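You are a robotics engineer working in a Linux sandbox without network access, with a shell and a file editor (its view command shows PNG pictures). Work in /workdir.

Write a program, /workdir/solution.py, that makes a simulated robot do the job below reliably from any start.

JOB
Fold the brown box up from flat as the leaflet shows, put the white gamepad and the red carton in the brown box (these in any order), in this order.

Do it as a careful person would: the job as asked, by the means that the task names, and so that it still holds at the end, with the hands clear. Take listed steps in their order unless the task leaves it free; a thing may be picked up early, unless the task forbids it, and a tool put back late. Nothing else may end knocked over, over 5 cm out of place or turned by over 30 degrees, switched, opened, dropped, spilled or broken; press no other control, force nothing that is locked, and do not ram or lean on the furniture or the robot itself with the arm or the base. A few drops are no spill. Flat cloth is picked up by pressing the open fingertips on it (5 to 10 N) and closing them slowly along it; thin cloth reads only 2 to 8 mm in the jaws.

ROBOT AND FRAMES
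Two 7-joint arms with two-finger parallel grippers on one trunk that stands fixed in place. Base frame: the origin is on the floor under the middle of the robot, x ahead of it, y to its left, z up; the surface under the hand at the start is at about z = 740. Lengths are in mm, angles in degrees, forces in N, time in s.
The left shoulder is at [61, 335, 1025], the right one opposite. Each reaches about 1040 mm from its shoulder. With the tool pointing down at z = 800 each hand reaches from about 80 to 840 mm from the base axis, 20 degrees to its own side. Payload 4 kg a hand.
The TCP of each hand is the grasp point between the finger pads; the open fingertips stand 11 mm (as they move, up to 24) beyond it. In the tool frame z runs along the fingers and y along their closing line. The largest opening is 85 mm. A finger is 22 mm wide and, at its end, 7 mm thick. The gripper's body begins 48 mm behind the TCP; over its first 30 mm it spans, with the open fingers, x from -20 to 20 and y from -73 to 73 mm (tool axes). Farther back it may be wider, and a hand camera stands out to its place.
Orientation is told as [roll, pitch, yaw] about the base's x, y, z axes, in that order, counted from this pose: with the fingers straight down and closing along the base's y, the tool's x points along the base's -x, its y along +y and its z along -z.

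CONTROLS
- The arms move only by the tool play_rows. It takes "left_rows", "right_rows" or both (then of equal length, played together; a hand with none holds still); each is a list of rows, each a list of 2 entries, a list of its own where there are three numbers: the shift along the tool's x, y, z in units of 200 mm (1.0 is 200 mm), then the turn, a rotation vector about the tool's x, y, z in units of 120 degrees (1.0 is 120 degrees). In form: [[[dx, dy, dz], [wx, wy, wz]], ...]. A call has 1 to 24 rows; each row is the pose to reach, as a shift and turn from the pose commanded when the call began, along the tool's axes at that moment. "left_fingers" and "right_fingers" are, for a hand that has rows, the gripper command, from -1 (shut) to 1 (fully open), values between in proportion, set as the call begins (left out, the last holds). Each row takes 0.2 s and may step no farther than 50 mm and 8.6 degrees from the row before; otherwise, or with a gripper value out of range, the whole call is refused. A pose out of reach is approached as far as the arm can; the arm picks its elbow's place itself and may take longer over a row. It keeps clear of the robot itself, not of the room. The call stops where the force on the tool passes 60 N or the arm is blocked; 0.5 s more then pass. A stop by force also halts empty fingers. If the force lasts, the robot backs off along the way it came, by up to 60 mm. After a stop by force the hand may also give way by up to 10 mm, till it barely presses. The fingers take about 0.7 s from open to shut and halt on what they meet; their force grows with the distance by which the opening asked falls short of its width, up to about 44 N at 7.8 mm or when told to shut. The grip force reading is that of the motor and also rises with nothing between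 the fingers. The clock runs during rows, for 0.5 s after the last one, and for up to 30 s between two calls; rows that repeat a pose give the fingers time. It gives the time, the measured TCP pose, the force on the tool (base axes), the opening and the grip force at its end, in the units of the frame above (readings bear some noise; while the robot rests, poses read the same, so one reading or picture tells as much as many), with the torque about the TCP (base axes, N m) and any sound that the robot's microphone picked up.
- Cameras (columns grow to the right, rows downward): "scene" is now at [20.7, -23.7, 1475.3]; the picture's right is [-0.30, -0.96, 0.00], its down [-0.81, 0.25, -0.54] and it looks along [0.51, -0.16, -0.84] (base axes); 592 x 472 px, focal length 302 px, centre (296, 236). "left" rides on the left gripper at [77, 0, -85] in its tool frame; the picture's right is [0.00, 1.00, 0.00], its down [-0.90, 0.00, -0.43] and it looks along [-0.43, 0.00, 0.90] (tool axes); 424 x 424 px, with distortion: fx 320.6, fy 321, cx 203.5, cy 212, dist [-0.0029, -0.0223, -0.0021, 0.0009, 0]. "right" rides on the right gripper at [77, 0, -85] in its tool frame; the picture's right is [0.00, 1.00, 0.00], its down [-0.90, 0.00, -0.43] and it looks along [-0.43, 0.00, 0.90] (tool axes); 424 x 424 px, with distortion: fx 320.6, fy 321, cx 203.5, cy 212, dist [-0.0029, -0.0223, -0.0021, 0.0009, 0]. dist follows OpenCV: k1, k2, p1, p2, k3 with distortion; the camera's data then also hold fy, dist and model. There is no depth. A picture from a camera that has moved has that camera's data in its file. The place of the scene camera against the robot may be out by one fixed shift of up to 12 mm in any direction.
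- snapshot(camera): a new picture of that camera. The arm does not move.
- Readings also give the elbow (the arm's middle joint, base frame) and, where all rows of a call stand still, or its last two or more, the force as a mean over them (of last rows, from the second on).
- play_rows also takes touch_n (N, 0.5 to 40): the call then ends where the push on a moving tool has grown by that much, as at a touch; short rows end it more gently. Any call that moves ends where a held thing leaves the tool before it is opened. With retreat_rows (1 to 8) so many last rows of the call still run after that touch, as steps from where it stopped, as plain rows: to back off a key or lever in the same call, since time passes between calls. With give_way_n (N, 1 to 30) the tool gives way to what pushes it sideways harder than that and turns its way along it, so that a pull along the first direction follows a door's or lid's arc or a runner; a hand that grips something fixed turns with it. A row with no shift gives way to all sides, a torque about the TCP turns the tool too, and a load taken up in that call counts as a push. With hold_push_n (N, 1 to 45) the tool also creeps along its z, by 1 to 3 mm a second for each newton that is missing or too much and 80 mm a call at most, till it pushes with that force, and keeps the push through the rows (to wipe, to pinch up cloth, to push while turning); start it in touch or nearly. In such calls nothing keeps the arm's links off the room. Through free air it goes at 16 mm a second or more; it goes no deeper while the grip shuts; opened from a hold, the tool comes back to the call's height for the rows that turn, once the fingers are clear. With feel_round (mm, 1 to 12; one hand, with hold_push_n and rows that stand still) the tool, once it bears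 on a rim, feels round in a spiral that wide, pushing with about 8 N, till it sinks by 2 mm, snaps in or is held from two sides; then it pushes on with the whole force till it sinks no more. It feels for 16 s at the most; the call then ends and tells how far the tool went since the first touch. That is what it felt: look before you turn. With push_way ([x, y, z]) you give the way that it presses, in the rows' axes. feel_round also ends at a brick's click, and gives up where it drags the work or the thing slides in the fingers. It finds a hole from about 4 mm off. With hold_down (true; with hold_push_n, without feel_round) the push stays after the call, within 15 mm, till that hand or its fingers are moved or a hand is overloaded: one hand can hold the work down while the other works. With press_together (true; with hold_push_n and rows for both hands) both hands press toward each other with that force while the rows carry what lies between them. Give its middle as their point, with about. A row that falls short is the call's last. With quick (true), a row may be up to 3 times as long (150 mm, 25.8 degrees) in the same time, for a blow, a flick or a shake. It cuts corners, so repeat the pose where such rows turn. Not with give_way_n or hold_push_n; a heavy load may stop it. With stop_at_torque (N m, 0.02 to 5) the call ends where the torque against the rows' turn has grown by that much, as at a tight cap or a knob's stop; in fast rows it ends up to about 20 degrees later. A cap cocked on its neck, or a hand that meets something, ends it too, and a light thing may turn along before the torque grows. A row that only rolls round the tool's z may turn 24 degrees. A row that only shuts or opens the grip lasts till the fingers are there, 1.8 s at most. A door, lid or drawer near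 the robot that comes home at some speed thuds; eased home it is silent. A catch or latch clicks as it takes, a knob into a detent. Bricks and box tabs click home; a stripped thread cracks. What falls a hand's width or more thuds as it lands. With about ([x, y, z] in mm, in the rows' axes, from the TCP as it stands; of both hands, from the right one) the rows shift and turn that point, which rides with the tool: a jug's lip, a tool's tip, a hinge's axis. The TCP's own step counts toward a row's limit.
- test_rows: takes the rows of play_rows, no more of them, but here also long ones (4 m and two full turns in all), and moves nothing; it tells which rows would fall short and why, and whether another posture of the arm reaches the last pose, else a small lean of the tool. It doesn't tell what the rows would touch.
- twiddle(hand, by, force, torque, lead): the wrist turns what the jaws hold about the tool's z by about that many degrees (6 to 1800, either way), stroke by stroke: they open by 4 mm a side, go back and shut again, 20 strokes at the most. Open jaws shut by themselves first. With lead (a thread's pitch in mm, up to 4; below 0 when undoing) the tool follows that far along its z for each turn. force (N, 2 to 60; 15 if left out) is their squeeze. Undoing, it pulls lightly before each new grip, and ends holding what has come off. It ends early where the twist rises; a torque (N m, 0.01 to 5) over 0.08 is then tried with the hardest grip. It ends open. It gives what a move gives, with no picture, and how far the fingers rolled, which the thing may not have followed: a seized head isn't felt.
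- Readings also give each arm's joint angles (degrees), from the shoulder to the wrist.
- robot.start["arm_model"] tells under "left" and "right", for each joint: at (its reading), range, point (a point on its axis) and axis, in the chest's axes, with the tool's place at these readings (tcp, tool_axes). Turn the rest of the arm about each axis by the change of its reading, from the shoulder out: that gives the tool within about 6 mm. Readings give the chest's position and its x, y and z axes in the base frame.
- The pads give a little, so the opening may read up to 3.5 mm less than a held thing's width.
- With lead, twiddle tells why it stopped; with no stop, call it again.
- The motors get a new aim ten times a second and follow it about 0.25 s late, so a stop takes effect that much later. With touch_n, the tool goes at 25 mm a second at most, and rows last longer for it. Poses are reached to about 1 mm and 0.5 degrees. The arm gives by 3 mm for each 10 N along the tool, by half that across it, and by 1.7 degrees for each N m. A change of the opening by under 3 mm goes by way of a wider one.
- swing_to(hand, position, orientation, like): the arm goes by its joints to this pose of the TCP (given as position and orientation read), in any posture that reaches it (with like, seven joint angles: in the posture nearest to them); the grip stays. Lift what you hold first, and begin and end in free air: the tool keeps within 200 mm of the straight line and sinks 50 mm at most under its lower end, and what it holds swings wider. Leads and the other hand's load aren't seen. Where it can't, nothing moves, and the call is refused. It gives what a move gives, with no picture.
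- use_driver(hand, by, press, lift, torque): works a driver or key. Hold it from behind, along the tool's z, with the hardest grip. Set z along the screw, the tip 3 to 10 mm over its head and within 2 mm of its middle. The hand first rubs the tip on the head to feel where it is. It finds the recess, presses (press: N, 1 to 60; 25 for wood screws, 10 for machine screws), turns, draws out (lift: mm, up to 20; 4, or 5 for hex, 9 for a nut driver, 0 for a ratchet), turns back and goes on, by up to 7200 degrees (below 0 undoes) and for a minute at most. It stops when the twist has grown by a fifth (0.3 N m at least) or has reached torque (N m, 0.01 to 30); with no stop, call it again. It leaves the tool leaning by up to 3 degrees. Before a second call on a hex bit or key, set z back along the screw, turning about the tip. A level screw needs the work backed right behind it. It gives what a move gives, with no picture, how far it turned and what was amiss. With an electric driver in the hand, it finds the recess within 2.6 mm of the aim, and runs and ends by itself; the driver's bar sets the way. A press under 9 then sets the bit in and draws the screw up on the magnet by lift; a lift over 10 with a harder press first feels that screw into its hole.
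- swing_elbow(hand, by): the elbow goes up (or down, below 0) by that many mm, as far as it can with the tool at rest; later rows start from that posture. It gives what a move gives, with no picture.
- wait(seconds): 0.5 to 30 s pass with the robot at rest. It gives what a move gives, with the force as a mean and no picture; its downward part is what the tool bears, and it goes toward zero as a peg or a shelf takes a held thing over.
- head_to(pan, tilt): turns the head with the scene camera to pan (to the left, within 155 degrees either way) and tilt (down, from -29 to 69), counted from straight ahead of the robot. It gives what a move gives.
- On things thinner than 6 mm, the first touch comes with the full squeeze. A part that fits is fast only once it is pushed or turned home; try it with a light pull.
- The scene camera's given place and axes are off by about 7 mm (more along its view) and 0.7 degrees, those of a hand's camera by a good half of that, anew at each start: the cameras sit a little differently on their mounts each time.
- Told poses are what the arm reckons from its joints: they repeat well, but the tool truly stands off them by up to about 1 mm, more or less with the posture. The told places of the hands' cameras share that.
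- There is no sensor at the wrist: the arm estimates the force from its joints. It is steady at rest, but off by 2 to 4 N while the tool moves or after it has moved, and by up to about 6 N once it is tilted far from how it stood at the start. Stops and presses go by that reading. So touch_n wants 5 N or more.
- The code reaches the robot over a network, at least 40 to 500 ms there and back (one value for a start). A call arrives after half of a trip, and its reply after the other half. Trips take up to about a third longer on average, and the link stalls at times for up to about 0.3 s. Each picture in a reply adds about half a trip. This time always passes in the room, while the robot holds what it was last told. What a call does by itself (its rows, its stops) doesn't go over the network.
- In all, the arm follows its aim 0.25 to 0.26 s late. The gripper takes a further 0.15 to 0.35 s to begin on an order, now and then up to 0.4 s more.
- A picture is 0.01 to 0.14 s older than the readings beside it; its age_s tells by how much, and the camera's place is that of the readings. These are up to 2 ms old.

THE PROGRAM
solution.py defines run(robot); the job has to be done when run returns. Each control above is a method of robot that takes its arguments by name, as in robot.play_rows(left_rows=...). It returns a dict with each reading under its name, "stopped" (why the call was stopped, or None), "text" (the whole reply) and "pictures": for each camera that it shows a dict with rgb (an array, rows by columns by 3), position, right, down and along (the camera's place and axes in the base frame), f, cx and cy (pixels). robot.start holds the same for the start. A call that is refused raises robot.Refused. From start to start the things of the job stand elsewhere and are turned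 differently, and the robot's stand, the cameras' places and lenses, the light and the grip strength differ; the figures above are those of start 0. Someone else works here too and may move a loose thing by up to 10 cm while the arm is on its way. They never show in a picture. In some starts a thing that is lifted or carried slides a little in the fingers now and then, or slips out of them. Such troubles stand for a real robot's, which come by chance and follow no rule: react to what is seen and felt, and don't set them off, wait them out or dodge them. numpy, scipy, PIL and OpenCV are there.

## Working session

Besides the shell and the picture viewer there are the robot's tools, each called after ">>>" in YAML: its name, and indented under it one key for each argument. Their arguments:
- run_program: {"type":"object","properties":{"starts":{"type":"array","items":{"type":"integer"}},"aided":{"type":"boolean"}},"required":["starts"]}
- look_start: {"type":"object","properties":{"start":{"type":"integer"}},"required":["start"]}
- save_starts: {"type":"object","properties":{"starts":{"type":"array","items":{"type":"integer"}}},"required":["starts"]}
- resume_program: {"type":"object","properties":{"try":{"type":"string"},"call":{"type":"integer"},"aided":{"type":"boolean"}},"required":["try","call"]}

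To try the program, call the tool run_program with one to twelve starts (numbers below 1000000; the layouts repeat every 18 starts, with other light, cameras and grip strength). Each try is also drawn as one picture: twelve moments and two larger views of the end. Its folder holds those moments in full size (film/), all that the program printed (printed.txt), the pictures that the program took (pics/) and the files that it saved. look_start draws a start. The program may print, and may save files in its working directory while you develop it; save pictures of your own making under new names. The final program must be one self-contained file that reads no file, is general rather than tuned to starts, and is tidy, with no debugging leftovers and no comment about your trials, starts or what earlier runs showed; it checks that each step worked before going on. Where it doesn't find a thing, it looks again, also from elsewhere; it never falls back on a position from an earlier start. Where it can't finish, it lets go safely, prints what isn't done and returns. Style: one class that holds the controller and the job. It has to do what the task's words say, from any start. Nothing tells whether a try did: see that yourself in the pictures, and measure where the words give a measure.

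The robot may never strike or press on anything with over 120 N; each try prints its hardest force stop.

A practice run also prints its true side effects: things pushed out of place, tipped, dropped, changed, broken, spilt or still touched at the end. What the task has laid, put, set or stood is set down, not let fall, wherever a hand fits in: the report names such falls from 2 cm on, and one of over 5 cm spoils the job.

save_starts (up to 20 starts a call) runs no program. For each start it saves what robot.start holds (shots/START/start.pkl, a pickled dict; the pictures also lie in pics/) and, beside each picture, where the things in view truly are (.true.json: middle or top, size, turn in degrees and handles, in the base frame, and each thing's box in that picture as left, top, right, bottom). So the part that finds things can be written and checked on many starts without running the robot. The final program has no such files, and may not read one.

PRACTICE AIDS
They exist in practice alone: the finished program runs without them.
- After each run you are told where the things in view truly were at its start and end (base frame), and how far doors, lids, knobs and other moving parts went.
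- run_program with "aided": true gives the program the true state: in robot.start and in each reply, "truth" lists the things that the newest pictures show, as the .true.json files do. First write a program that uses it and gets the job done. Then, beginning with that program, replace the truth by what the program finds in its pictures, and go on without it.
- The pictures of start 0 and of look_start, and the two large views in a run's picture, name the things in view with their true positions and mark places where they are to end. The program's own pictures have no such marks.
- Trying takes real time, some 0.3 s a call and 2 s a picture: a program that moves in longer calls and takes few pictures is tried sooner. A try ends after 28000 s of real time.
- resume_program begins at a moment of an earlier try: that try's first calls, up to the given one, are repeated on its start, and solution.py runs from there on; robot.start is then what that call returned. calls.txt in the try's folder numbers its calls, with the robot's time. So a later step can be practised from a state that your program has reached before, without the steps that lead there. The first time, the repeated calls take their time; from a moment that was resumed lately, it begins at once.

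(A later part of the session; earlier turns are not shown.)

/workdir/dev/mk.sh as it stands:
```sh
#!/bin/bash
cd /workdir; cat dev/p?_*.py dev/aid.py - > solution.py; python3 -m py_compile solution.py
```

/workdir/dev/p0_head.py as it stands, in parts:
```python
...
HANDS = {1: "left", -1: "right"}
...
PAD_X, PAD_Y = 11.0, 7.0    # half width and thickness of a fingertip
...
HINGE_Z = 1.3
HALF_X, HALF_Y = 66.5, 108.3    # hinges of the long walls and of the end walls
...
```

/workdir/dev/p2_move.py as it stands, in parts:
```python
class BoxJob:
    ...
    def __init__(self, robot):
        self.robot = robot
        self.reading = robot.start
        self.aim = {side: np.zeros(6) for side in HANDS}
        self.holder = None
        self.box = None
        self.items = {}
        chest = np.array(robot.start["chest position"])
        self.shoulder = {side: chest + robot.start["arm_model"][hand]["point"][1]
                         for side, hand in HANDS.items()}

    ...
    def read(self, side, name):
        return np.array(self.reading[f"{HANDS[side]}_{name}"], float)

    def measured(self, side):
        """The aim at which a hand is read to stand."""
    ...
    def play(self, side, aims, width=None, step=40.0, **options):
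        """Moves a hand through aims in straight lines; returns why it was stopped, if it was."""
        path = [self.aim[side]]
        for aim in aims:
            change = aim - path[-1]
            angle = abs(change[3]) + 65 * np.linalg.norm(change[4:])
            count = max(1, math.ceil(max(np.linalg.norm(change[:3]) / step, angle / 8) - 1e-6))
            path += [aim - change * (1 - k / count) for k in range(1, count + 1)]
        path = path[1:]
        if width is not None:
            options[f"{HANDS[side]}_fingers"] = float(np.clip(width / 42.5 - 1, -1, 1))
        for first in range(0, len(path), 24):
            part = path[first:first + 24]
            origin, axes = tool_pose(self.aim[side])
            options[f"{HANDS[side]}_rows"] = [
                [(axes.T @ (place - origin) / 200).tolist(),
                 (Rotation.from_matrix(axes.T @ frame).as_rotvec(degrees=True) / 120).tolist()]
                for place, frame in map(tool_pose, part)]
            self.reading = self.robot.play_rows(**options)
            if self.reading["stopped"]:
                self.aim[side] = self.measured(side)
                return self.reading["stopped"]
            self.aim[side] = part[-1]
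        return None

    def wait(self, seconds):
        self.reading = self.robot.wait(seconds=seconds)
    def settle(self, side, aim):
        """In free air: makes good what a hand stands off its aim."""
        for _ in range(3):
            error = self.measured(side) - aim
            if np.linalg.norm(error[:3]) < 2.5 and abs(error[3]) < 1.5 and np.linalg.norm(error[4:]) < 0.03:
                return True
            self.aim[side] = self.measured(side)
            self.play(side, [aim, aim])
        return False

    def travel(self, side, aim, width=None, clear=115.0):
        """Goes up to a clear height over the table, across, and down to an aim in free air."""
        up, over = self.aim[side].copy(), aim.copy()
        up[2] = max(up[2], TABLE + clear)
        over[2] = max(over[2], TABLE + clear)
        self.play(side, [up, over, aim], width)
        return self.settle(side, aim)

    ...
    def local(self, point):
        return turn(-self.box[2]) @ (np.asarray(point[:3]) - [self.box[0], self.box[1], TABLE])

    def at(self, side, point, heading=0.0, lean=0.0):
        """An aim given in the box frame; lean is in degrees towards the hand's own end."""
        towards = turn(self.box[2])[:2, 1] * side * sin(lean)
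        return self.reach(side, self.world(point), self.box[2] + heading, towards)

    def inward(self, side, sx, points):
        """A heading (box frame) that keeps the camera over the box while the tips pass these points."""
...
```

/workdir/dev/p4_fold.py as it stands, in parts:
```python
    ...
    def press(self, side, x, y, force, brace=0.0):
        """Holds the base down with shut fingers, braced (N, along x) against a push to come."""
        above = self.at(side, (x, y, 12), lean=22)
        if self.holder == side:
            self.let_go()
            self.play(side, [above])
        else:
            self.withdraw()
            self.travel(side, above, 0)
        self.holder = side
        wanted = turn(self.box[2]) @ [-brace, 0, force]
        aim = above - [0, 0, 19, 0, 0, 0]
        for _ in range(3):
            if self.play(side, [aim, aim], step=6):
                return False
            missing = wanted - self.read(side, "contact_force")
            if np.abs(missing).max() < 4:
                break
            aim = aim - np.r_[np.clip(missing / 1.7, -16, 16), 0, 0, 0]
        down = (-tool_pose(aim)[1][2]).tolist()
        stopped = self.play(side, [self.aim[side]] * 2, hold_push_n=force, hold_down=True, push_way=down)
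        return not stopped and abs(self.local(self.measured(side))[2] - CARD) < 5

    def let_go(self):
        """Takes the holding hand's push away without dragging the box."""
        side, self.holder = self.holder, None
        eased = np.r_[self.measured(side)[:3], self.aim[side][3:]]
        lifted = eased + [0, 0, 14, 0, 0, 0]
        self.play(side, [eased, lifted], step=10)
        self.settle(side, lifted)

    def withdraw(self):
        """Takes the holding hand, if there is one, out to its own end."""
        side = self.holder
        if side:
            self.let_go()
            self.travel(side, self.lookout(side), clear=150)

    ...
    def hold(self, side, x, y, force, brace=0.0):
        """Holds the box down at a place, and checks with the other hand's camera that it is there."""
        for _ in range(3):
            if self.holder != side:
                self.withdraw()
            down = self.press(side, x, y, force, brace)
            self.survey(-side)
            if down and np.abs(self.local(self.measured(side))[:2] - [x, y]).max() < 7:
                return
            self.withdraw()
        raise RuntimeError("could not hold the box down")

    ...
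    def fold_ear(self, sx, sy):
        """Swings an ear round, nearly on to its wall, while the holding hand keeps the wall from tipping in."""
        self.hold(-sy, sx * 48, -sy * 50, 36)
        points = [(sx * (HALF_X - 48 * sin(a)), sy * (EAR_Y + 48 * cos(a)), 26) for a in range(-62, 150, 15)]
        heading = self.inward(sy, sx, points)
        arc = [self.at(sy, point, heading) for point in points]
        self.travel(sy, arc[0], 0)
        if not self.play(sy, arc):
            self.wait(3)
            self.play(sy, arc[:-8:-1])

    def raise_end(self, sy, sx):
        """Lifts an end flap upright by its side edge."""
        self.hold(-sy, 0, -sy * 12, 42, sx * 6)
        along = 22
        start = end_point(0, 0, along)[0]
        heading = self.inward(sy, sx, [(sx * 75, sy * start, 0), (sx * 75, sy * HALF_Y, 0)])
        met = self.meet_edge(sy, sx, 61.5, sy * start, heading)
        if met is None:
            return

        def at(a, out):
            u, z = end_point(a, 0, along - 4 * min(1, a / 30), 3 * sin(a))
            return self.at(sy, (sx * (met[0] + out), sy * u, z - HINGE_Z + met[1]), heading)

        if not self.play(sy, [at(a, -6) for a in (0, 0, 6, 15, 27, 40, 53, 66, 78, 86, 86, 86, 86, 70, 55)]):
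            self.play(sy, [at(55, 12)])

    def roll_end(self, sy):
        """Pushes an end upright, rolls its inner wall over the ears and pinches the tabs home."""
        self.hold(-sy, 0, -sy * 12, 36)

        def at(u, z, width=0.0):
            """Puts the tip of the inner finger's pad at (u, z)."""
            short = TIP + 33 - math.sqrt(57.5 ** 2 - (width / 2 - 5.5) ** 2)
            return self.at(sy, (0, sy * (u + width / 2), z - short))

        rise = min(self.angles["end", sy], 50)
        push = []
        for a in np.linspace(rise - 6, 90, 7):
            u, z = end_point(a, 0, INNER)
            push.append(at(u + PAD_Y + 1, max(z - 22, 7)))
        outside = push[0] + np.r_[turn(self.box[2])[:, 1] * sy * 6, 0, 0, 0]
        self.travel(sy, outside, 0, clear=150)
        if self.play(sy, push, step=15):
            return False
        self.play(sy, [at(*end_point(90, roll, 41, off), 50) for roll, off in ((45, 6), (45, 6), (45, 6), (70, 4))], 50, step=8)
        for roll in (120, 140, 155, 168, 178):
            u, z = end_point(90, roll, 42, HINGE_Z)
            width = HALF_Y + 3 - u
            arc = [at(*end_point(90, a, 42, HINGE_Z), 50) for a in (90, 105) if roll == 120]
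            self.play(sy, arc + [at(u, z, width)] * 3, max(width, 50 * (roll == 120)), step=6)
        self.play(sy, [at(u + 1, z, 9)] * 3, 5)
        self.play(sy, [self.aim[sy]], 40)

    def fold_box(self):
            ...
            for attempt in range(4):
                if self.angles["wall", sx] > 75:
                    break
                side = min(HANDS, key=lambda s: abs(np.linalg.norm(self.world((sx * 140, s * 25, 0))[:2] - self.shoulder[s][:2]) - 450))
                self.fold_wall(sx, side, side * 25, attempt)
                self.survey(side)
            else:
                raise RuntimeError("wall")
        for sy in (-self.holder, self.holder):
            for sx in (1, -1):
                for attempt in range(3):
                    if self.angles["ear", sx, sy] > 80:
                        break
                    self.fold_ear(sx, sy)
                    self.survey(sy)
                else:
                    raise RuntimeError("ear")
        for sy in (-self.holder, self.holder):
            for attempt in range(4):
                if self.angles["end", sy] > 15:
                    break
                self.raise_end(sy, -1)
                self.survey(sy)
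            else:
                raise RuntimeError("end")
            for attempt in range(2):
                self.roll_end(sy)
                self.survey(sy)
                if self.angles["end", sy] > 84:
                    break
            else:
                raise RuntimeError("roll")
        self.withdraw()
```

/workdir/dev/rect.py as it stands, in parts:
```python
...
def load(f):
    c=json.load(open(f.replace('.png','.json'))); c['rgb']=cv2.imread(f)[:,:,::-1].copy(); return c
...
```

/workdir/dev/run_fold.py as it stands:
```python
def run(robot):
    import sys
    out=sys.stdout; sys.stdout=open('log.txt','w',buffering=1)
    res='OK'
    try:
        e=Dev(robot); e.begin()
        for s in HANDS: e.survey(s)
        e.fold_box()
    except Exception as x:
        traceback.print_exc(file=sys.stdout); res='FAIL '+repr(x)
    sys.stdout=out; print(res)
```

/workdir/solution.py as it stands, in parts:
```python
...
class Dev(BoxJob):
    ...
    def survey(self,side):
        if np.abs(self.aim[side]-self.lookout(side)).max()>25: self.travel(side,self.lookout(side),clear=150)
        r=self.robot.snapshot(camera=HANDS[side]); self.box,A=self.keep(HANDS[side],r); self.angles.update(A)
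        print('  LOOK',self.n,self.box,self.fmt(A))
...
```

```bash
cd /workdir; cut -c1-200 runs/026_start2/log.txt | tail -75; tail -50 runs/026_start2/calls.txt | cut -c1-100
```

```text
116 fold_wall r [110.6 -25.3  36. ] e1.8 F[-2.1 -0.2  1. ] w0.0 q7 126 el-265 F86 N89 L[-11 -19|0 0 0] R[-11 -19|0 0 0] [-1. -1. -1.]
124 travel r [  13.2 -119.5  211. ] e3.4 F[ 0.2 -0.2 -0.4] w0.0 q7 -25 el-268 F86 N89 L[-11 -19|0 0 0] R[-11 -19|0 0 0] [-1. -1. -1.]
125 settle r [   9.8 -120.3  209.8] e0.4 F[ 0.6 -0.   0.6] w0.0 q7 -26 el-270 F86 N89 L[-11 -19|0 0 0] R[-11 -19|0 0 0] [-1. -1. -1.]
  LOOK 7 [434. -15.   1.] F86 N89 L[-11 -19|0 0 0] R[-11 -19|0 0 0]
127 let_go l [-32.9  44.2  14.9] e1.8 F[-0.2 -1.2 -1.7] w0.0 q7 -2 el273 F86 N89 L[-11 -19|0 0 0] R[-11 -19|0 0 0] [0. 0. 0.]
129 press l [49.1 50.3 10.7] e1.7 F[-1.4 -0.1  0.6] w0.0 q7 -1 el274 F86 N89 L[-11 -19|0 0 0] R[-11 -19|0 0 0] [0. 0. 0.]
131 press l [49.1 49.5  2.6] e9.7 F[-3.6  4.7 23.4] w0.0 q7 -0 el276 F86 N89 L[-11 -19|0 0 0] R[-11 -19|0 0 0] [1. 0. 0.]
133 press l [49.1 49.4  2.5] e17.5 F[-3.8  1.8 34.8] w0.0 q7 1 el281 F86 N89 L[-11 -19|0 0 0] R[-11 -19|0 0 0] [1. 0. 0.]
134 press l [49.2 49.4  2.4] e17.5 F[-4.   1.9 37. ] w0.0 q7 1 el281 F86 N89 L[-11 -19|0 0 0] R[-11 -19|0 0 0] [1. 0. 0.]
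  LOOK 8 [435. -15.   1.] F86 N89 L[-11 -19|0 0 0] R[-11 -19|0 0 0]
142 travel r [ 109.4 -126.9   25.7] e0.7 F[-1.  -0.3  0.3] w0.0 q7 131 el-337 F86 N89 L[-11 -19|0 0 0] R[-11 -19|0 0 0] [0. 0. 0.]
146 fold_ear r [ 41.3 -64.5  25.9] e0.5 F[-2.7 -1.8 -0.5] w0.0 q7 119 el-291 F80 N89 L[-11 -19|0 0 0] R[160 -19|0 0 0] [0. 0. 0.]
150 wait r [ 41.3 -65.   26.1] e0.9 F[-2.5 -0.9 -0.2] w0.0 q7 119 el-291 F79 N89 L[-11 -19|0 0 0] R[159 -19|0 0 0] [0. 0. 0.]
153 fold_ear r [  26.2 -130.6   25.6] e0.7 F[-3.2  2.5  0.2] w0.0 q7 122 el-336 F79 N89 L[-11 -19|0 0 0] R[92 -19|0 0 0] [0. 0. 0.]
160 travel r [  10.2 -120.3  209.6] e0.6 F[-0.4  0.9 -1.1] w0.0 q7 -27 el-278 F79 N89 L[-11 -19|0 0 0] R[92 -19|0 0 0] [0. 0. 0.]
  LOOK 9 [435. -15.   1.] F79 N89 L[-11 -19|0 0 0] R[92 -19|0 0 0]
162 let_go l [49.7 49.1 15.2] e1.7 F[-0.1  0.9 -0.9] w0.0 q7 -2 el274 F79 N89 L[-11 -19|0 0 0] R[92 -19|0 0 0] [ 0. -1.  0.]
164 press l [-47.9  49.8  10.3] e1.8 F[0.6 0.2 1.4] w0.0 q7 -1 el280 F79 N89 L[-11 -19|0 0 0] R[92 -19|0 0 0] [ 0. -1.  0.]
166 press l [-47.1  49.7   2.5] e9.6 F[-4.9  3.6 29. ] w0.0 q7 -0 el284 F79 N89 L[-11 -19|0 0 0] R[92 -19|0 0 0] [ 0. -1.  0.]
168 press l [-47.1  49.6   2.5] e14.3 F[-3.   1.7 36.7] w0.0 q7 0 el288 F79 N89 L[-11 -19|0 0 0] R[92 -19|0 0 0] [ 0. -1.  0.]
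169 press l [-47.1  49.6   2.5] e14.3 F[-2.5  1.2 34.8] w0.0 q7 0 el288 F79 N89 L[-11 -19|0 0 0] R[92 -19|0 0 0] [ 0. -1.  0.]
  LOOK 10 [435. -16.   1.] F79 N89 L[-11 -19|0 0 0] R[92 -19|0 0 0]
172 travel r [-109.2 -127.3   24.8] e1.3 F[-1.3  0.9  0.5] w0.0 q7 -39 el-228 F79 N89 L[-11 -19|0 0 0] R[92 -19|0 0 0] [0. 0. 0.]
176 fold_ear r [-39.9 -64.2  25.5] e1.2 F[ 0.2 -1.2 -1.7] w0.0 q7 -40 el-199 F79 N83 L[-11 -19|0 0 0] R[92 160|0 0 0] [0. 0. 0.]
180 wait r [-39.9 -64.1  25.6] e1.2 F[ 0.4 -0.5 -1.4] w0.0 q7 -40 el-199 F79 N83 L[-11 -19|0 0 0] R[92 160|0 0 0] [0. 0. 0.]
183 fold_ear r [ -25.2 -130.2   25.4] e0.8 F[ 0.1  1.2 -1.3] w0.0 q7 -32 el-239 F79 N83 L[-11 -19|0 0 0] R[92 93|0 0 0] [0. 0. 0.]
185 travel r [  10.1 -120.6  210.1] e0.6 F[-1.1 -1.8 -1.2] w0.0 q7 -28 el-280 F79 N83 L[-11 -19|0 0 0] R[92 93|0 0 0] [0. 0. 0.]
  LOOK 11 [435. -16.   1.] F79 N83 L[-11 -19|0 0 0] R[92 93|0 0 0]
188 let_go l [-45.8  50.4  14.6] e2.2 F[ 0.3  0.2 -0.9] w0.0 q7 -1 el280 F79 N83 L[-11 -19|0 0 0] R[92 93|0 0 0] [0. 0. 0.]
190 travel l [ 10.2 119.8 209. ] e1.0 F[-1.  -1.1 -0.8] w0.0 q7 -32 el257 F79 N83 L[-11 -19|0 0 0] R[92 93|0 0 0] [0. 0. 0.]
193 travel r [ 51.7 -48.8  22.9] e11.6 F[-5.2 -0.8 23.9] w0.0 q7 -2 el-299 F83 N83 L[-11 -19|0 0 0] R[83 93|1 0 0] [0. 0. 0.]
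194 settle r [ 51.7 -49.8  22. ] e10.7 F[-4.8  2.3 39.2] w0.0 q7 -3 el-295 F85 N83 L[-11 -19|0 0 0] R[84 93|2 0 0] [1. 0. 0.]
196 settle r [ 51.5 -49.1  22.6] e11.2 F[-5.7 -0.  56.2] w0.0 q7 -2 el-298 F85 N83 L[-11 -19|0 0 0] R[83 93|2 0 0] [1. 1. 0.]
197 settle r [ 52.4 -48.6  22.1] e0.0 F[-0.5  0.8  1.4] w0.0 q7 -3 el-292 F84 N83 L[-11 -19|0 0 0] R[82 93|1 0 0] [ 2. -1. -1.] stopped in row 2 (right hand): the force on the tool passed its limit at
199 press r [ 54.3 -48.1  18.7] e26.5 F[-8.5 -0.1 46.8] w0.0 q7 -3 el-289 F85 N83 L[-11 -19|0 0 0] R[83 92|2 0 0] [ 3. -1. -1.]
201 press r [ 47.7 -48.6  18.6] e19.9 F[-3.7  1.2 35.2] w0.0 q7 -2 el-294 F90 N83 L[-11 -19|0 0 0] R[79 92|2 0 0] [ 3. -1. -1.]
202 press r [ 47.4 -48.6  18.5] e19.7 F[-4.3  1.1 35. ] w0.0 q7 -2 el-294 F91 N83 L[-11 -19|0 0 0] R[78 92|2 0 0] [ 3. -1. -1.]
  LOOK 12 [439. -17.   0.] F91 N83 L[-11 -19|0 0 0] R[78 92|2 0 0]
205 let_go r [ 43.1 -47.5  31.7] e1.6 F[-1.  -0.4 -1.7] w0.0 q7 -1 el-314 F87 N83 L[-11 -19|0 0 0] R[78 92|1 0 0] [ 1. -2. -1.]
208 travel r [   9.9 -123.6  208. ] e4.1 F[ 0.6  0.1 -0.8] w0.0 q7 -27 el-286 F87 N83 L[-11 -19|0 0 0] R[78 92|1 0 0] [ 1. -2. -1.]
209 settle r [  10.5 -120.   210.2] e0.6 F[-0.2  0.1  0.5] w0.0 q7 -29 el-281 F87 N83 L[-11 -19|0 0 0] R[78 92|1 0 0] [ 1. -2. -1.]
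212 travel r [ 51.6 -49.8  21. ] e9.7 F[-2.1  0.2 17.7] w0.0 q7 -4 el-303 F85 N83 L[-11 -19|0 0 0] R[80 92|1 0 0] [ 1. -2. -1.]
213 settle r [ 51.  -49.2  20.3] e8.8 F[-3.  -0.5 32.2] w0.0 q7 -4 el-300 F86 N83 L[-11 -19|0 0 0] R[80 92|1 0 0] [ 1. -2. -1.]
215 settle r [ 49.8 -49.3  20.2] e8.4 F[-5.5  1.5 45.7] w0.0 q7 -4 el-302 F88 N83 L[-11 -19|0 0 0] R[79 92|1 0 0] [ 1. -2. -1.]
216 settle r [ 51.7 -49.1  20.3] e9.1 F[-2.8  2.  58.2] w0.0 q7 -3 el-303 F88 N83 L[-11 -19|0 0 0] R[80 92|2 0 0] [ 2. -2. -1.]
217 press r [ 54.5 -52.3  19.9] e0.0 F[ 0.1 -1.1  0.3] w0.0 q7 -5 el-290 F84 N83 L[-11 -19|0 0 0] R[80 92|1 0 0] [ 3. -3. -2.] stopped in row 2 (right hand): the force on the tool passed its limit at 
  LOOK 13 [442. -20.  -2.] F84 N83 L[-11 -19|0 0 0] R[80 92|1 0 0]
220 let_go r [ 51.4 -44.5  33.8] e3.5 F[-1.2  0.7 -1.3] w0.0 q7 -4 el-302 F84 N83 L[-11 -19|0 0 0] R[80 92|1 0 0] [0. 0. 0.]
221 settle r [ 53.5 -47.   33.7] e0.6 F[-1.2  0.9 -0.1] w0.0 q7 -6 el-293 F84 N83 L[-11 -19|0 0 0] R[80 92|1 0 0] [0. 0. 0.]
223 travel r [  11.1 -120.5  210.6] e1.3 F[0.4 1.  0.3] w0.0 q7 -30 el-279 F84 N83 L[-11 -19|0 0 0] R[80 92|1 0 0] [0. 0. 0.]
226 travel r [ 51.5 -49.2  22.6] e11.2 F[-2.6  0.8 20.1] w0.0 q7 -3 el-300 F83 N83 L[-11 -19|0 0 0] R[82 92|1 0 0] [0. 0. 0.]
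227 settle r [ 51.3 -48.7  21.9] e10.5 F[-4.2  1.4 37.5] w0.0 q7 -3 el-298 F84 N83 L[-11 -19|0 0 0] R[82 92|1 0 0] [0. 0. 0.]
229 settle r [ 50.5 -48.9  22.1] e10.5 F[-5.7  0.4 55.5] w0.0 q7 -3 el-299 F85 N83 L[-11 -19|0 0 0] R[82 92|2 0 0] [0. 0. 0.]
230 settle r [ 53.5 -49.7  21.5] e0.0 F[ 0.  -0.4  1. ] w0.0 q7 -4 el-292 F83 N83 L[-11 -19|0 0 0] R[82 92|1 0 0] [ 1. -1.  0.] stopped in row 2 (right hand): the force on the tool passed its limit at
232 press r [ 53.4 -47.3  18.5] e26.2 F[-5.8  0.2 43.6] w0.0 q7 -4 el-289 F84 N83 L[-11 -19|0 0 0] R[82 92|1 0 0] [ 2. -2. -1.]
234 press r [ 49.3 -47.1  18.1] e21.4 F[-4.9  0.2 37. ] w0.0 q7 -3 el-292 F88 N83 L[-11 -19|0 0 0] R[80 92|1 0 0] [ 2. -1. -1.]
235 press r [ 44.7 -47.4  17.6] e19.9 F[-6.4  1.6 34.4] w0.0 q7 -3 el-294 F92 N83 L[-11 -19|0 0 0] R[77 92|1 0 0] [ 2. -1. -1.]
236 press r [ 45.  -47.2  17.5] e19.9 F[-6.5  1.4 35.6] w0.0 q7 -3 el-293 F92 N83 L[-11 -19|0 0 0] R[77 92|1 0 0] [ 2. -1. -1.]
  LOOK 14 [445. -21.  -3.] F92 N83 L[-11 -19|0 0 0] R[77 92|1 0 0]
239 let_go r [ 42.6 -44.6  31.4] e0.9 F[-1.1  0.3 -2. ] w0.0 q7 -2 el-312 F87 N83 L[-11 -19|0 0 0] R[76 92|1 0 0] [ 0. -1.  0.]
241 travel r [  10.8 -123.   208.5] e3.5 F[-1.6 -0.8 -1.4] w0.0 q7 -29 el-284 F87 N83 L[-11 -19|0 0 0] R[76 92|1 0 0] [ 0. -1.  0.]
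243 settle r [   9.7 -119.7  210.4] e0.6 F[-2.  -2.3 -1.4] w0.0 q7 -31 el-282 F87 N83 L[-11 -19|0 0 0] R[76 92|1 0 0] [ 0. -1.  0.]
Traceback (most recent call last):
  File "solution.py", line 433, in run
    e.fold_box()
    ~~~~~~~~~~^^
  File "solution.py", line 359, in fold_box
    self.fold_ear(sx, sy)
    ~~~~~~~~~~~~~^^^^^^^^
  File "solution.py", line 291, in fold_ear
    self.hold(-sy, sx * 48, -sy * 50, 36)
    ~~~~~~~~~^^^^^^^^^^^^^^^^^^^^^^^^^^^^
  File "solution.py", line 241, in hold
    raise RuntimeError("could not hold the box down")
RuntimeError: could not hold the box down
57 152.6 s play_rows
58 158.3 s play_rows
59 160.1 s play_rows
60 160.5 s snapshot
61 162.5 s play_rows
62 164.1 s play_rows
63 166.1 s play_rows
64 167.5 s play_rows
65 169.0 s play_rows
66 169.4 s snapshot
67 172.2 s play_rows
68 176.2 s play_rows
69 180.2 s wait
70 182.8 s play_rows
71 185.1 s play_rows
72 185.6 s snapshot
73 187.7 s play_rows
74 190.4 s play_rows
75 192.9 s play_rows
76 194.2 s play_rows
77 195.6 s play_rows
78 196.9 s play_rows
79 199.1 s play_rows
80 200.6 s play_rows
81 202.0 s play_rows
82 202.4 s snapshot
83 205.1 s play_rows
84 207.7 s play_rows
85 209.0 s play_rows
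86 211.7 s play_rows
87 213.2 s play_rows
88 214.6 s play_rows
89 216.0 s play_rows
90 217.3 s play_rows
91 217.7 s snapshot
92 219.6 s play_rows
93 221.0 s play_rows
94 223.3 s play_rows
95 225.9 s play_rows
96 227.3 s play_rows
97 228.8 s play_rows
98 230.0 s play_rows
99 232.2 s play_rows
100 233.6 s play_rows
101 234.9 s play_rows
102 236.3 s play_rows
103 236.8 s snapshot
104 238.7 s play_rows
105 241.3 s play_rows
106 242.7 s play_rows
```

View /workdir/runs/026_start2/film.png

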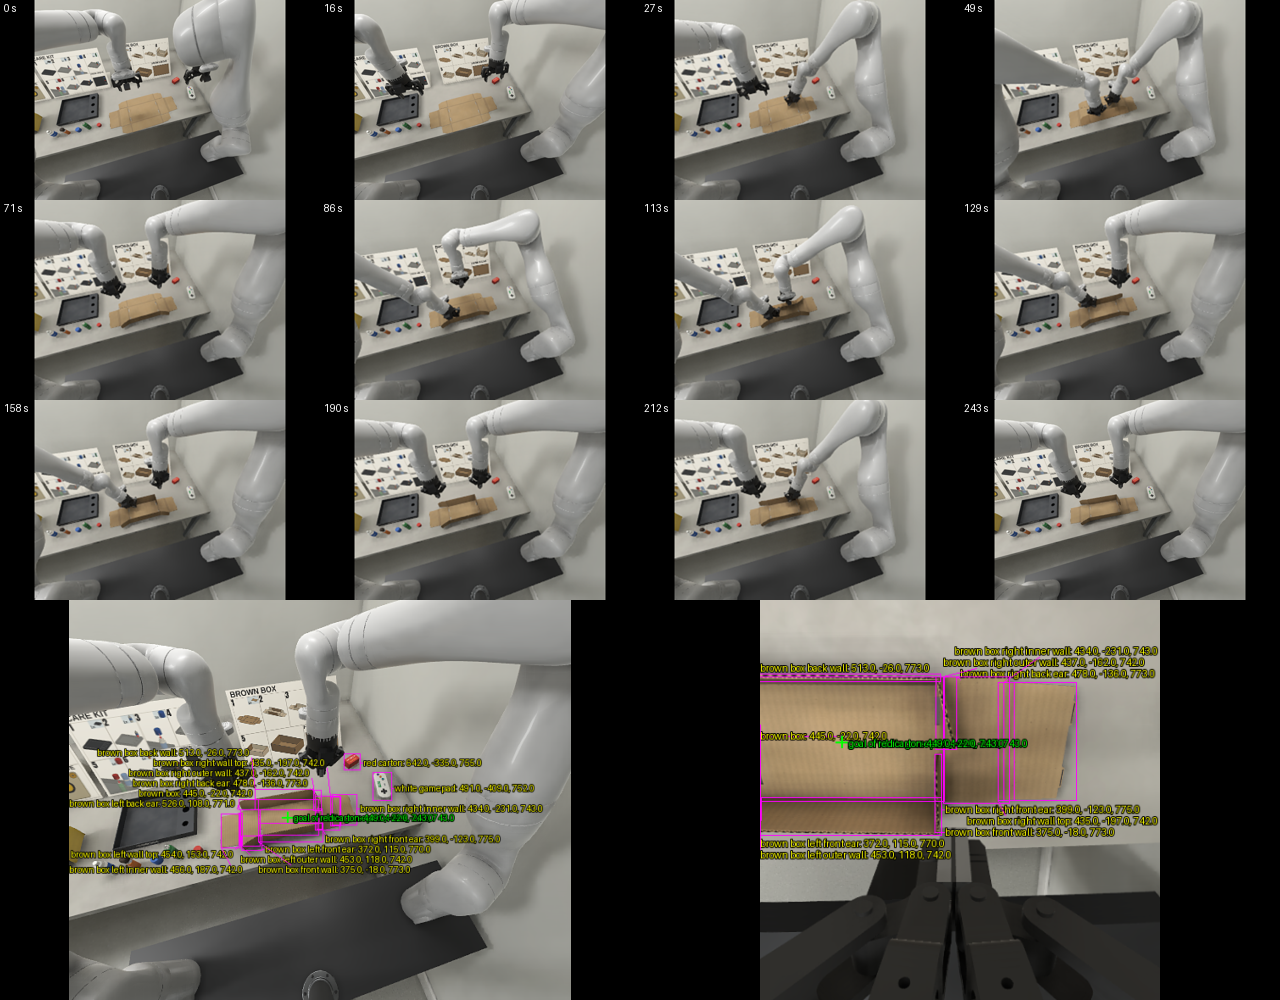

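View /workdir/start0/pics/000_scene.png

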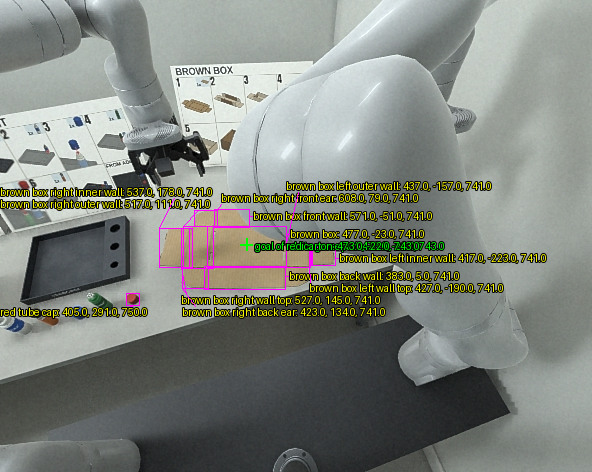

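```bash
cd /workdir; python3 - <<'E'
import re
p='dev/p2_move.py'; s=open(p).read()
s=s.replace('''            self.aim[side] = self.measured(side)
            self.play(side, [aim, aim])
        return False
''','''            self.aim[side] = self.measured(side)
            if np.linalg.norm(self.read(side, "contact_force")) > 9:
                break
            self.play(side, [aim, aim])
        return False
''')
s=s.replace('''        """In free air: makes good what a hand stands off its aim."""''','''        """Makes good what a hand stands off its aim, unless something is in its way."""''')
open(p,'w').write(s)
p='dev/p4_fold.py'; s=open(p).read()
s=s.replace('''        above = self.at(side, (x, y, 12), lean=22)
        if self.holder == side:
            self.let_go()
            self.play(side, [above])
        else:
            self.withdraw()
            self.travel(side, above, 0)
        self.holder = side
''','''        above = self.at(side, (x, y, 12), 0, 22) if x else self.at(side, (x, y, 14), side * 90, 12)
        if self.holder == side:
            self.let_go()
        else:
            self.withdraw()
        self.holder = side
        if not self.travel(side, above, 0):
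            return False
''')
s=s.replace('''            if self.holder != side:
                self.withdraw()
            down = self.press(side, x, y, force, brace)
            self.survey(-side)
            if down and np.abs(self.local(self.measured(side))[:2] - [x, y]).max() < 7:
                return
            self.withdraw()
''','''            if self.holding == (side, x, y, force, brace):
                if np.abs(self.local(self.measured(side))[:2] - [x, y]).max() < 7:
                    return
                self.withdraw()
            if self.press(side, x, y, force, brace):
                self.holding = (side, x, y, force, brace)
            else:
                self.withdraw()
            self.survey(-side)
''').replace('''        for _ in range(3):
            if self.holding''','''        for _ in range(4):
            if self.holding''')
s=s.replace("side, self.holder = self.holder, None","side, self.holder, self.holding = self.holder, None, None")
s=s.replace('''        """Swings an ear round, nearly on to its wall, while the holding hand keeps the wall from tipping in."""
        self.hold(-sy, sx * 48, -sy * 50, 36)''','''        """Swings an ear round, nearly on to its wall, so that it springs back across the end."""
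        self.hold(-sy, 0, -sy * 45, 36)''')
s=s.replace("self.hold(-sy, 0, -sy * 12, 42, sx * 6)","self.hold(-sy, 0, -sy * 20, 42, sx * 6)")
s=s.replace("self.hold(-sy, 0, -sy * 12, 36)","self.hold(-sy, 0, -sy * 45, 36)")
s=s.replace('''    def raise_end(''','''    def square_wall(self, sx, side):
        """Nudges a long wall in until its ears stand on the base."""
        self.hold(-side, 0, -side * 45, 36)
        points = [(sx * (HALF_X + HINGE_Z + PAD_X + out), side * 45, 42) for out in (28, -4, -4, -4, 12)]
        heading = self.inward(side, sx, points)
        path = [self.at(side, point, heading) for point in points]
        if self.travel(side, path[0], 0):
            self.play(side, path, step=8)

    def raise_end(''')
s=s.replace('''            for attempt in range(2):
                self.roll_end(sy)''','''            for attempt in range(1):
                for sx in (1, -1):
                    if self.angles["wall", sx] < 87:
                        self.square_wall(sx, sy)
                self.roll_end(sy)''')
s=s.replace("for sy in (-self.holder, self.holder):","for sy in ((-self.holder, self.holder) if self.holder else HANDS):")
open(p,'w').write(s)
p='dev/p0_head.py'; s=open(p).read()
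s=s.replace("        self.holder = None\n","        self.holder = self.holding = None\n")
open(p,'w').write(s)
p='dev/p2_move.py'; s=open(p).read()
s=s.replace("        self.holder = None\n","        self.holder = self.holding = None\n")
open(p,'w').write(s)
E
dev/mk.sh < dev/run_fold.py; grep -n "holding" solution.py | head
```

```text
76:        self.holder = self.holding = None
216:        """Takes the holding hand's push away without dragging the box."""
217:        side, self.holder, self.holding = self.holder, None, None
224:        """Takes the holding hand, if there is one, out to its own end."""
236:            if self.holding == (side, x, y, force, brace):
241:                self.holding = (side, x, y, force, brace)
```

>>> resume_program:
  try: "026_start2"
  call: 74
  aided: true

```text
start 2: the program ran to its end; ended at 353 s after 72 calls; force stops 0; side effects: return box is still touched; picture: runs/027_start2/film.png
truly, at the start (base frame, mm): brown box middle [434.0, -15.0, 741.0], turned -87.0 degrees; white gamepad middle [491.0, -409.0, 752.0], turned -12.0 degrees; brown box inside top [438.0, -14.0, 743.0], turned -87.0 degrees; red carton middle [642.0, -335.0, 755.0], turned -66.0 degrees; brown box right inner wall middle [445.0, -224.0, 741.0], turned to 0.0 degrees (shut 90.0, open 0.0); brown box back wall middle [532.0, -10.0, 741.0], turned to 0.0 degrees (shut 90.0, open 0.0); brown box left outer wall middle [427.0, 125.0, 741.0], turned to 0.0 degrees (shut 90.0, open 0.0); brown box left back ear middle [524.0, 125.0, 741.0], turned to 0.0 degrees (shut 90.0, open 0.0); brown box right wall top middle [443.0, -189.0, 741.0], turned to 0.0 degrees (shut 90.0, open 0.0); brown box left wall top middle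 [425.0, 160.0, 741.0], turned to 0.0 degrees (shut 90.0, open 0.0); brown box front wall middle [336.0, -20.0, 741.0], turned to 0.0 degrees (shut 90.0, open 0.0); brown box left front ear middle [331.0, 115.0, 741.0], turned to 0.0 degrees (shut 90.0, open 0.0); brown box left inner wall middle [424.0, 194.0, 741.0], turned to 0.0 degrees (shut 90.0, open 0.0); brown box right outer wall middle [441.0, -154.0, 741.0], turned to 0.0 degrees (shut 90.0, open 0.0); brown box right front ear middle [344.0, -154.0, 741.0], turned to 0.0 degrees (shut 90.0, open 0.0); brown box right back ear middle [538.0, -144.0, 741.0], turned to 0.0 degrees (shut 90.0, open 0.0)
truly, at the end (base frame, mm): brown box middle [437.0, -15.0, 741.0], turned -90.0 degrees; white gamepad middle [491.0, -409.0, 752.0], turned -12.0 degrees; brown box inside top [441.0, -15.0, 743.0], turned -90.0 degrees; red carton middle [642.0, -335.0, 755.0], turned -66.0 degrees; brown box right front ear middle [400.0, -119.0, 772.0], turned to 92.6 degrees (shut 90.0, open 0.0); brown box right back ear middle [475.0, -119.0, 773.0], turned to 91.9 degrees (shut 90.0, open 0.0); brown box front wall middle [370.0, -15.0, 773.0], turned to 89.3 degrees (shut 90.0, open 0.0); brown box back wall middle [505.0, -15.0, 773.0], turned to 86.8 degrees (shut 90.0, open 0.0); brown box right outer wall middle [437.0, -155.0, 742.0], turned to 0.1 degrees (shut 90.0, open 0.0); brown box right wall top middle [437.0, -190.0, 742.0], turned to -0.1 degrees (shut 90.0, open 0.0); brown box left front ear middle [401.0, 90.0, 772.0], turned to 89.1 degrees (shut 90.0, open 0.0); brown box left back ear middle [476.0, 90.0, 773.0], turned to 88.3 degrees (shut 90.0, open 0.0); brown box right inner wall middle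 [437.0, -224.0, 742.0], turned to -0.0 degrees (shut 90.0, open 0.0); brown box left inner wall middle [437.0, 102.0, 809.0], turned to 48.2 degrees (shut 90.0, open 0.0); brown box left outer wall middle [438.0, 113.0, 766.0], turned to 51.5 degrees (shut 90.0, open 0.0); brown box left wall top middle [438.0, 131.0, 794.0], turned to 57.5 degrees (shut 90.0, open 0.0)
truly, parts that move: brown box right inner wall turns from 90 (shut) to 0 (open) degrees: 0 at the start, 0 to 0 on the way, -0 at the end; brown box back wall turns from 90 (shut) to 0 (open) degrees: 0 at the start, 0 to 145.5 on the way, 86.8 at the end; brown box left outer wall turns from 90 (shut) to 0 (open) degrees: 0 at the start, 0 to 90.5 on the way, 51.5 at the end; brown box left back ear turns from 90 (shut) to 0 (open) degrees: 0 at the start, -25.2 to 159.6 on the way, 88.3 at the end; brown box right wall top turns from 90 (shut) to 0 (open) degrees: 0 at the start, -0.1 to 0 on the way, -0.1 at the end; brown box left wall top turns from 90 (shut) to 0 (open) degrees: 0 at the start, -0.6 to 99.6 on the way, 57.5 at the end; brown box front wall turns from 90 (shut) to 0 (open) degrees: 0 at the start, 0 to 149.5 on the way, 89.3 at the end; brown box left front ear turns from 90 (shut) to 0 (open) degrees: 0 at the start, -38.8 to 159.8 on the way, 89.1 at the end
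FAIL RuntimeError('roll')
```

```bash
cd /workdir; cut -c1-190 runs/027_start2/log.txt | grep -v "travel\|settle"| sed 's/R\[9[0-9] 9[0-9]|0 0 0\]//'
```

```text
  LOOK 2 [435. -16.   1.] F79 N83 L[-11 -19|0 0 0] 
  LOOK 3 [435. -16.   1.] F79 N83 L[-11 -19|0 0 0] 
200 press r [ -0.6 -43.4   4.1] e9.3 F[-5.8 -3.3 20.2] w0.0 q7 -92 el-199 F79 N83 L[-11 -19|0 0 0]  [0. 0. 0.]
201 press r [ -0.6 -43.4   4. ] e18.9 F[-5.5 -2.  36.3] w0.0 q7 -91 el-201 F79 N83 L[-11 -19|0 0 0]  [0. 0. 0.]
202 press r [ -0.6 -43.4   4.1] e19.7 F[-0.9 -0.1 34.4] w0.0 q7 -91 el-202 F79 N83 L[-11 -19|0 0 0]  [0. 0. 0.]
204 press r [ -0.6 -43.4   4.1] e19.7 F[-1.1 -0.2 36.2] w0.0 q7 -91 el-202 F79 N83 L[-11 -19|0 0 0]  [0. 0. 0.]
  LOOK 4 [435. -16.   1.] F79 N83 L[-11 -19|0 0 0] 
216 fold_ear l [40.1 63.5 25.3] e1.3 F[-0.4  2.1  1.3] w0.0 q7 115 el270 F82 N83 L[160 -19|0 0 0]  [0. 0. 0.]
220 wait l [40.3 63.6 25.6] e1.0 F[-0.8  1.4  1.5] w0.0 q7 114 el271 F81 N83 L[159 -19|0 0 0]  [0. 0. 0.]
222 fold_ear l [ 25.6 129.5  25.2] e1.1 F[-1.  -1.3 -0.1] w0.0 q7 117 el315 F81 N83 L[92 -19|0 0 0]  [0. 0. 0.]
  LOOK 5 [436. -16.   1.] F81 N83 L[92 -19|0 0 0] 
238 fold_ear l [-40.   64.1  25.2] e1.3 F[2.  2.  1.1] w0.0 q7 -45 el178 F81 N83 L[92 160|0 0 0]  [0. 0. 0.]
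242 wait l [-40.   64.2  25.2] e1.3 F[2.1 1.5 0.7] w0.0 q7 -45 el178 F81 N83 L[92 160|0 0 0]  [0. 0. 0.]
244 fold_ear l [-25.  130.1  24.4] e1.8 F[ 1.3 -0.4  0.3] w0.0 q7 -38 el218 F81 N83 L[92 93|0 0 0]  [0. 0. 0.]
  LOOK 6 [436. -16.   1.] F81 N83 L[92 93|0 0 0] 
249 let_go r [ -1.6 -42.5  18. ] e0.8 F[-0.5  0.9 -2.2] w0.0 q7 -93 el-201 F81 N83 L[92 93|0 0 0]  [-1.  0.  0.]
254 press r [ -0.5 -18.9   4.1] e9.2 F[-3.7 -3.1 21. ] w0.0 q7 -95 el-181 F81 N83 L[92 93|0 0 0]  [-1.  0.  0.]
255 press r [ -0.5 -18.8   4. ] e22.1 F[-2.5 -2.3 41.4] w0.0 q7 -94 el-183 F81 N83 L[92 93|0 0 0]  [-1.  0.  0.]
257 press r [ -0.3 -19.    4.4] e24.8 F[ 3.1 -0.2 38.8] w0.0 q7 -94 el-184 F81 N83 L[92 93|0 0 0]  [-1.  0.  0.]
258 press r [ -0.3 -19.    4.3] e24.7 F[ 2.7 -1.1 42.2] w0.0 q7 -94 el-184 F81 N83 L[92 93|0 0 0]  [-1.  0.  0.]
  LOOK 7 [435. -16.   1.] F81 N83 L[92 93|0 0 0] 
264 meet_edge l [-58.5 199.6   2.5] e0.0 F[0.5 0.8 1.6] w0.0 q7 -31 el242 F81 N83 L[92 93|0 0 0]  [0. 0. 0.]
265 meet_edge l [-79.5 200.6   1. ] e0.7 F[ 0.5 -0.7  1.5] w0.0 q7 -32 el238 F81 N83 L[92 93|0 0 0]  [0. 0. 0.]
268 meet_edge l [-73.8 200.6   0.2] e0.0 F[-0.7 -0.4  0.8] w0.0 q7 -32 el239 F81 N83 L[92 93|0 0 0]  [0. 0. 0.]
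272 raise_end l [-67.6 160.7  71.4] e0.3 F[-0.2 -2.4  1.9] w0.0 q7 -35 el249 F81 N83 L[92 93|5 0 1]  [1. 1. 0.]
273 raise_end l [-85.5 160.9  71.6] e0.6 F[1.7 0.5 0.5] w0.0 q7 -37 el249 F81 N83 L[92 93|5 0 1]  [1. 1. 0.]
  LOOK 8 [436. -15.   1.] F81 N83 L[92 93|5 0 1] 
281 meet_edge l [-59.4 200.3   2.6] e0.0 F[ 1.  -0.9  1.4] w0.0 q7 -28 el239 F81 N83 L[92 93|0 0 0]  [0. 0. 0.]
282 meet_edge l [-79.9 199.5   0.7] e0.6 F[ 1.8 -0.7  1.7] w0.0 q7 -30 el234 F81 N83 L[92 93|6 -1 0]  [0. 0. 0.]
285 meet_edge l [-73.1 200.2   0.6] e0.0 F[1.1 0.3 0.9] w0.0 q7 -29 el236 F81 N83 L[92 93|5 -1 0]  [0. 0. 0.]
289 raise_end l [-67.4 160.4  71.6] e0.5 F[ 0.4 -0.7  0.7] w0.0 q7 -33 el245 F81 N83 L[92 93|33 1 0]  [ 1.  0. -1.]
290 raise_end l [-84.1 159.9  71.6] e1.3 F[ 0.6 -0.  -0.1] w0.0 q7 -35 el244 F81 N83 L[92 93|33 1 0]  [ 1.  0. -1.]
  LOOK 9 [437. -15.   0.] F81 N83 L[92 93|33 1 0] 
295 let_go r [ -1.2 -18.9  15.4] e2.8 F[ 0.3  0.  -2.4] w0.0 q7 -95 el-182 F81 N83 L[92 93|33 1 0]  [0. 0. 0.]
301 press r [ -0.  -44.4   4.3] e9.4 F[-5.9 -4.2 18.2] w0.0 q7 -90 el-195 F81 N83 L[92 93|33 1 0]  [0. 0. 0.]
302 press r [  0.  -44.4   4.2] e20.2 F[-6.3 -3.4 37.6] w0.0 q7 -89 el-197 F81 N83 L[92 93|33 1 0]  [0. 0. 0.]
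304 press r [ -0.1 -44.4   4.2] e20.7 F[-1.5  1.  34.3] w0.0 q7 -89 el-199 F81 N83 L[92 93|33 1 0]  [0. 0. 0.]
305 press r [ -0.  -44.4   4.2] e20.7 F[-1.8  0.6 36. ] w0.0 q7 -89 el-199 F81 N83 L[92 93|33 1 0]  [0. 0. 0.]
  LOOK 10 [437. -15.   0.] F81 N83 L[92 93|33 1 0] 
316 square_wall l [92.2 45.9 42.5] e1.7 F[-0.1 -1.2  0.4] w0.0 q7 122 el264 F87 N83 L[92 93|33 1 0]  [0. 0. 0.]
326 square_wall l [-89.7  45.1  42.1] e1.1 F[1.4 0.1 0.9] w0.0 q7 -45 el161 F87 N90 L[92 93|33 1 0]  [0. 0. 0.]
333 roll_end l [  0.2 116.5 107.2] e0.4 F[-0.1  1.1  1.2] w0.0 q7 -28 el216 F87 N90 L[92 93|89 5 5]  [0. 0. 0.]
335 roll_end l [ 0.8 92.7 85.5] e1.4 F[-0.9  1.6  3. ] w50.3 q7 -30 el196 F87 N90 L[92 93|90 51 13]  [0. 0. 0.]
338 roll_end l [ 1.  88.6 46.7] e1.7 F[0.1 0.5 3.3] w50.3 q7 -30 el180 F87 N90 L[92 93|90 99 11]  [0. 0. 0.]
340 roll_end l [ 0.8 91.7 35.7] e2.1 F[ 0.1 -1.8  4.7] w37.6 q7 -29 el177 F87 N90 L[91 92|90 100 33]  [0. 0. 0.]
342 roll_end l [ 1.1 95.9 29.2] e2.1 F[ 0.4 -2.8  4.5] w28.7 q7 -28 el178 F87 N90 L[90 92|90 100 50]  [0. 0. 0.]
344 roll_end l [ 0.8 99.2 26.6] e3.3 F[-1.5 -3.5  6.3] w21.9 q7 -27 el181 F87 N90 L[90 90|89 98 62]  [0. 0. 0.]
345 roll_end l [  0.8 100.1  27.1] e6.6 F[-0.5 -6.9 10.5] w20.4 q7 -26 el184 F87 N89 L[90 90|89 92 72]  [0. 0. 0.]
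347 roll_end l [  0.9 100.2  27.1] e6.0 F[-0.2 -5.9 10.8] w20.1 q7 -27 el184 F87 N89 L[90 90|89 91 73]  [0. 0. 0.]
350 roll_end l [  1. 101.  27.] e5.5 F[-0.4  0.7  0.6] w40.0 q7 -26 el186 F87 N89 L[90 90|89 77 93]  [0. 0. 0.]
  LOOK 11 [437. -15.   0.] F87 N89 L[88 89|52 58 48] 
Traceback (most recent call last):
  File "solution.py", line 449, in run
    e.fold_box()
    ~~~~~~~~~~^^
  File "solution.py", line 393, in fold_box
    raise RuntimeError("roll")
RuntimeError: roll
```

```bash
cd /workdir; ls -l --time-style=full-iso runs/027_start2 runs/026_start2 | awk '{print $7,$9}' | cut -c1-8,19- | tr '\n' ' '; for r in runs/0*; do stat -c '%y %n' $r/calls.txt | cut -c12-19,36-; tail -1 $r/calls.txt; done | paste - - | tail -12; cat shots/0/pics/*scene*.true.json | python3 -c "
import json,sys
d=json.load(sys.stdin)
for t in (d if isinstance(d,list) else d.get('things',d)):
    if not 'brown box ' in t['name'] or 'inside' in t['name']: print(t)
"
```

```text
    00:00:00 calls.txt 16:43:11 film 00:00:00 film.png 16:42:56 log.txt 16:32:18 look_01.pkl 16:32:23 look_02.pkl 16:32:28 look_03.pkl 16:32:57 look_04.pkl 16:34:28 look_05.pkl 16:35:02 look_06.pkl 16:37:27 look_07.pkl 16:37:53 look_08.pkl 16:39:01 look_09.pkl 16:39:23 look_10.pkl 16:40:16 look_11.pkl 16:41:08 look_12.pkl 16:41:49 look_13.pkl 16:42:43 look_14.pkl 16:42:43 pics 16:42:56 printed.txt 16:31:46 solution.py       00:00:00 calls.txt 17:03:52 film 00:00:00 film.png 17:03:08 log.txt 16:56:15 look_01.pkl 16:56:18 look_02.pkl 16:56:20 look_03.pkl 16:56:42 look_04.pkl 16:57:55 look_05.pkl 16:58:34 look_06.pkl 16:59:01 look_07.pkl 16:59:43 look_08.pkl 17:00:28 look_09.pkl 17:00:57 look_10.pkl 17:03:08 look_11.pkl 17:03:08 pics 17:03:08 printed.txt 16:47:48 solution.py 00:00:00 runs/016_start2/calls.txt	142 267.9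 s snapshot
00:00:00 runs/017_start2/calls.txt	91 192.3 s snapshot
00:00:00 runs/018_start2/calls.txt	100 205.0 s snapshot
00:00:00 runs/019_start2/calls.txt	91 190.2 s snapshot
00:00:00 runs/020_start2/calls.txt	87 188.8 s snapshot
00:00:00 runs/021_start2/calls.txt	104 214.0 s snapshot
00:00:00 runs/022_start2/calls.txt	40 171.0 s snapshot
00:00:00 runs/023_start2/calls.txt	48 177.7 s snapshot
00:00:00 runs/024_start2/calls.txt	144 329.5 s snapshot
00:00:00 runs/025_start2/calls.txt	101 204.1 s snapshot
00:00:00 runs/026_start2/calls.txt	106 242.7 s play_rows
00:00:00 runs/027_start2/calls.txt	146 352.3 s snapshot
{'name': 'brown box', 'centre': [477.0, -23.0, 741.0], 'size': [216.0, 133.0, 3.0], 'yaw': 73.0, 'tilt': 0, 'foot_top_z': [740.0, 743.0], 'box': [207, 226, 286, 267]}
{'name': 'white gamepad', 'centre': [464.0, -344.0, 752.0], 'size': [125.0, 52.0, 24.0], 'yaw': 137.0, 'tilt': 0, 'foot_top_z': [740.0, 764.0]}
{'name': 'brown box inside', 'top': [473.0, -22.0, 743.0], 'size': [172.0, 106.0], 'yaw': 73.0}
{'name': 'red carton', 'centre': [598.0, -240.0, 755.0], 'size': [60.0, 34.0, 31.0], 'yaw': -177.0, 'tilt': 0, 'foot_top_z': [740.0, 771.0]}
{'name': 'red tube cap', 'centre': [405.0, 291.0, 750.0], 'size': [25.0, 25.0, 20.0], 'yaw': 90.0, 'tilt': 0, 'foot_top_z': [740.0, 760.0], 'box': [126, 293, 139, 305]}
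```

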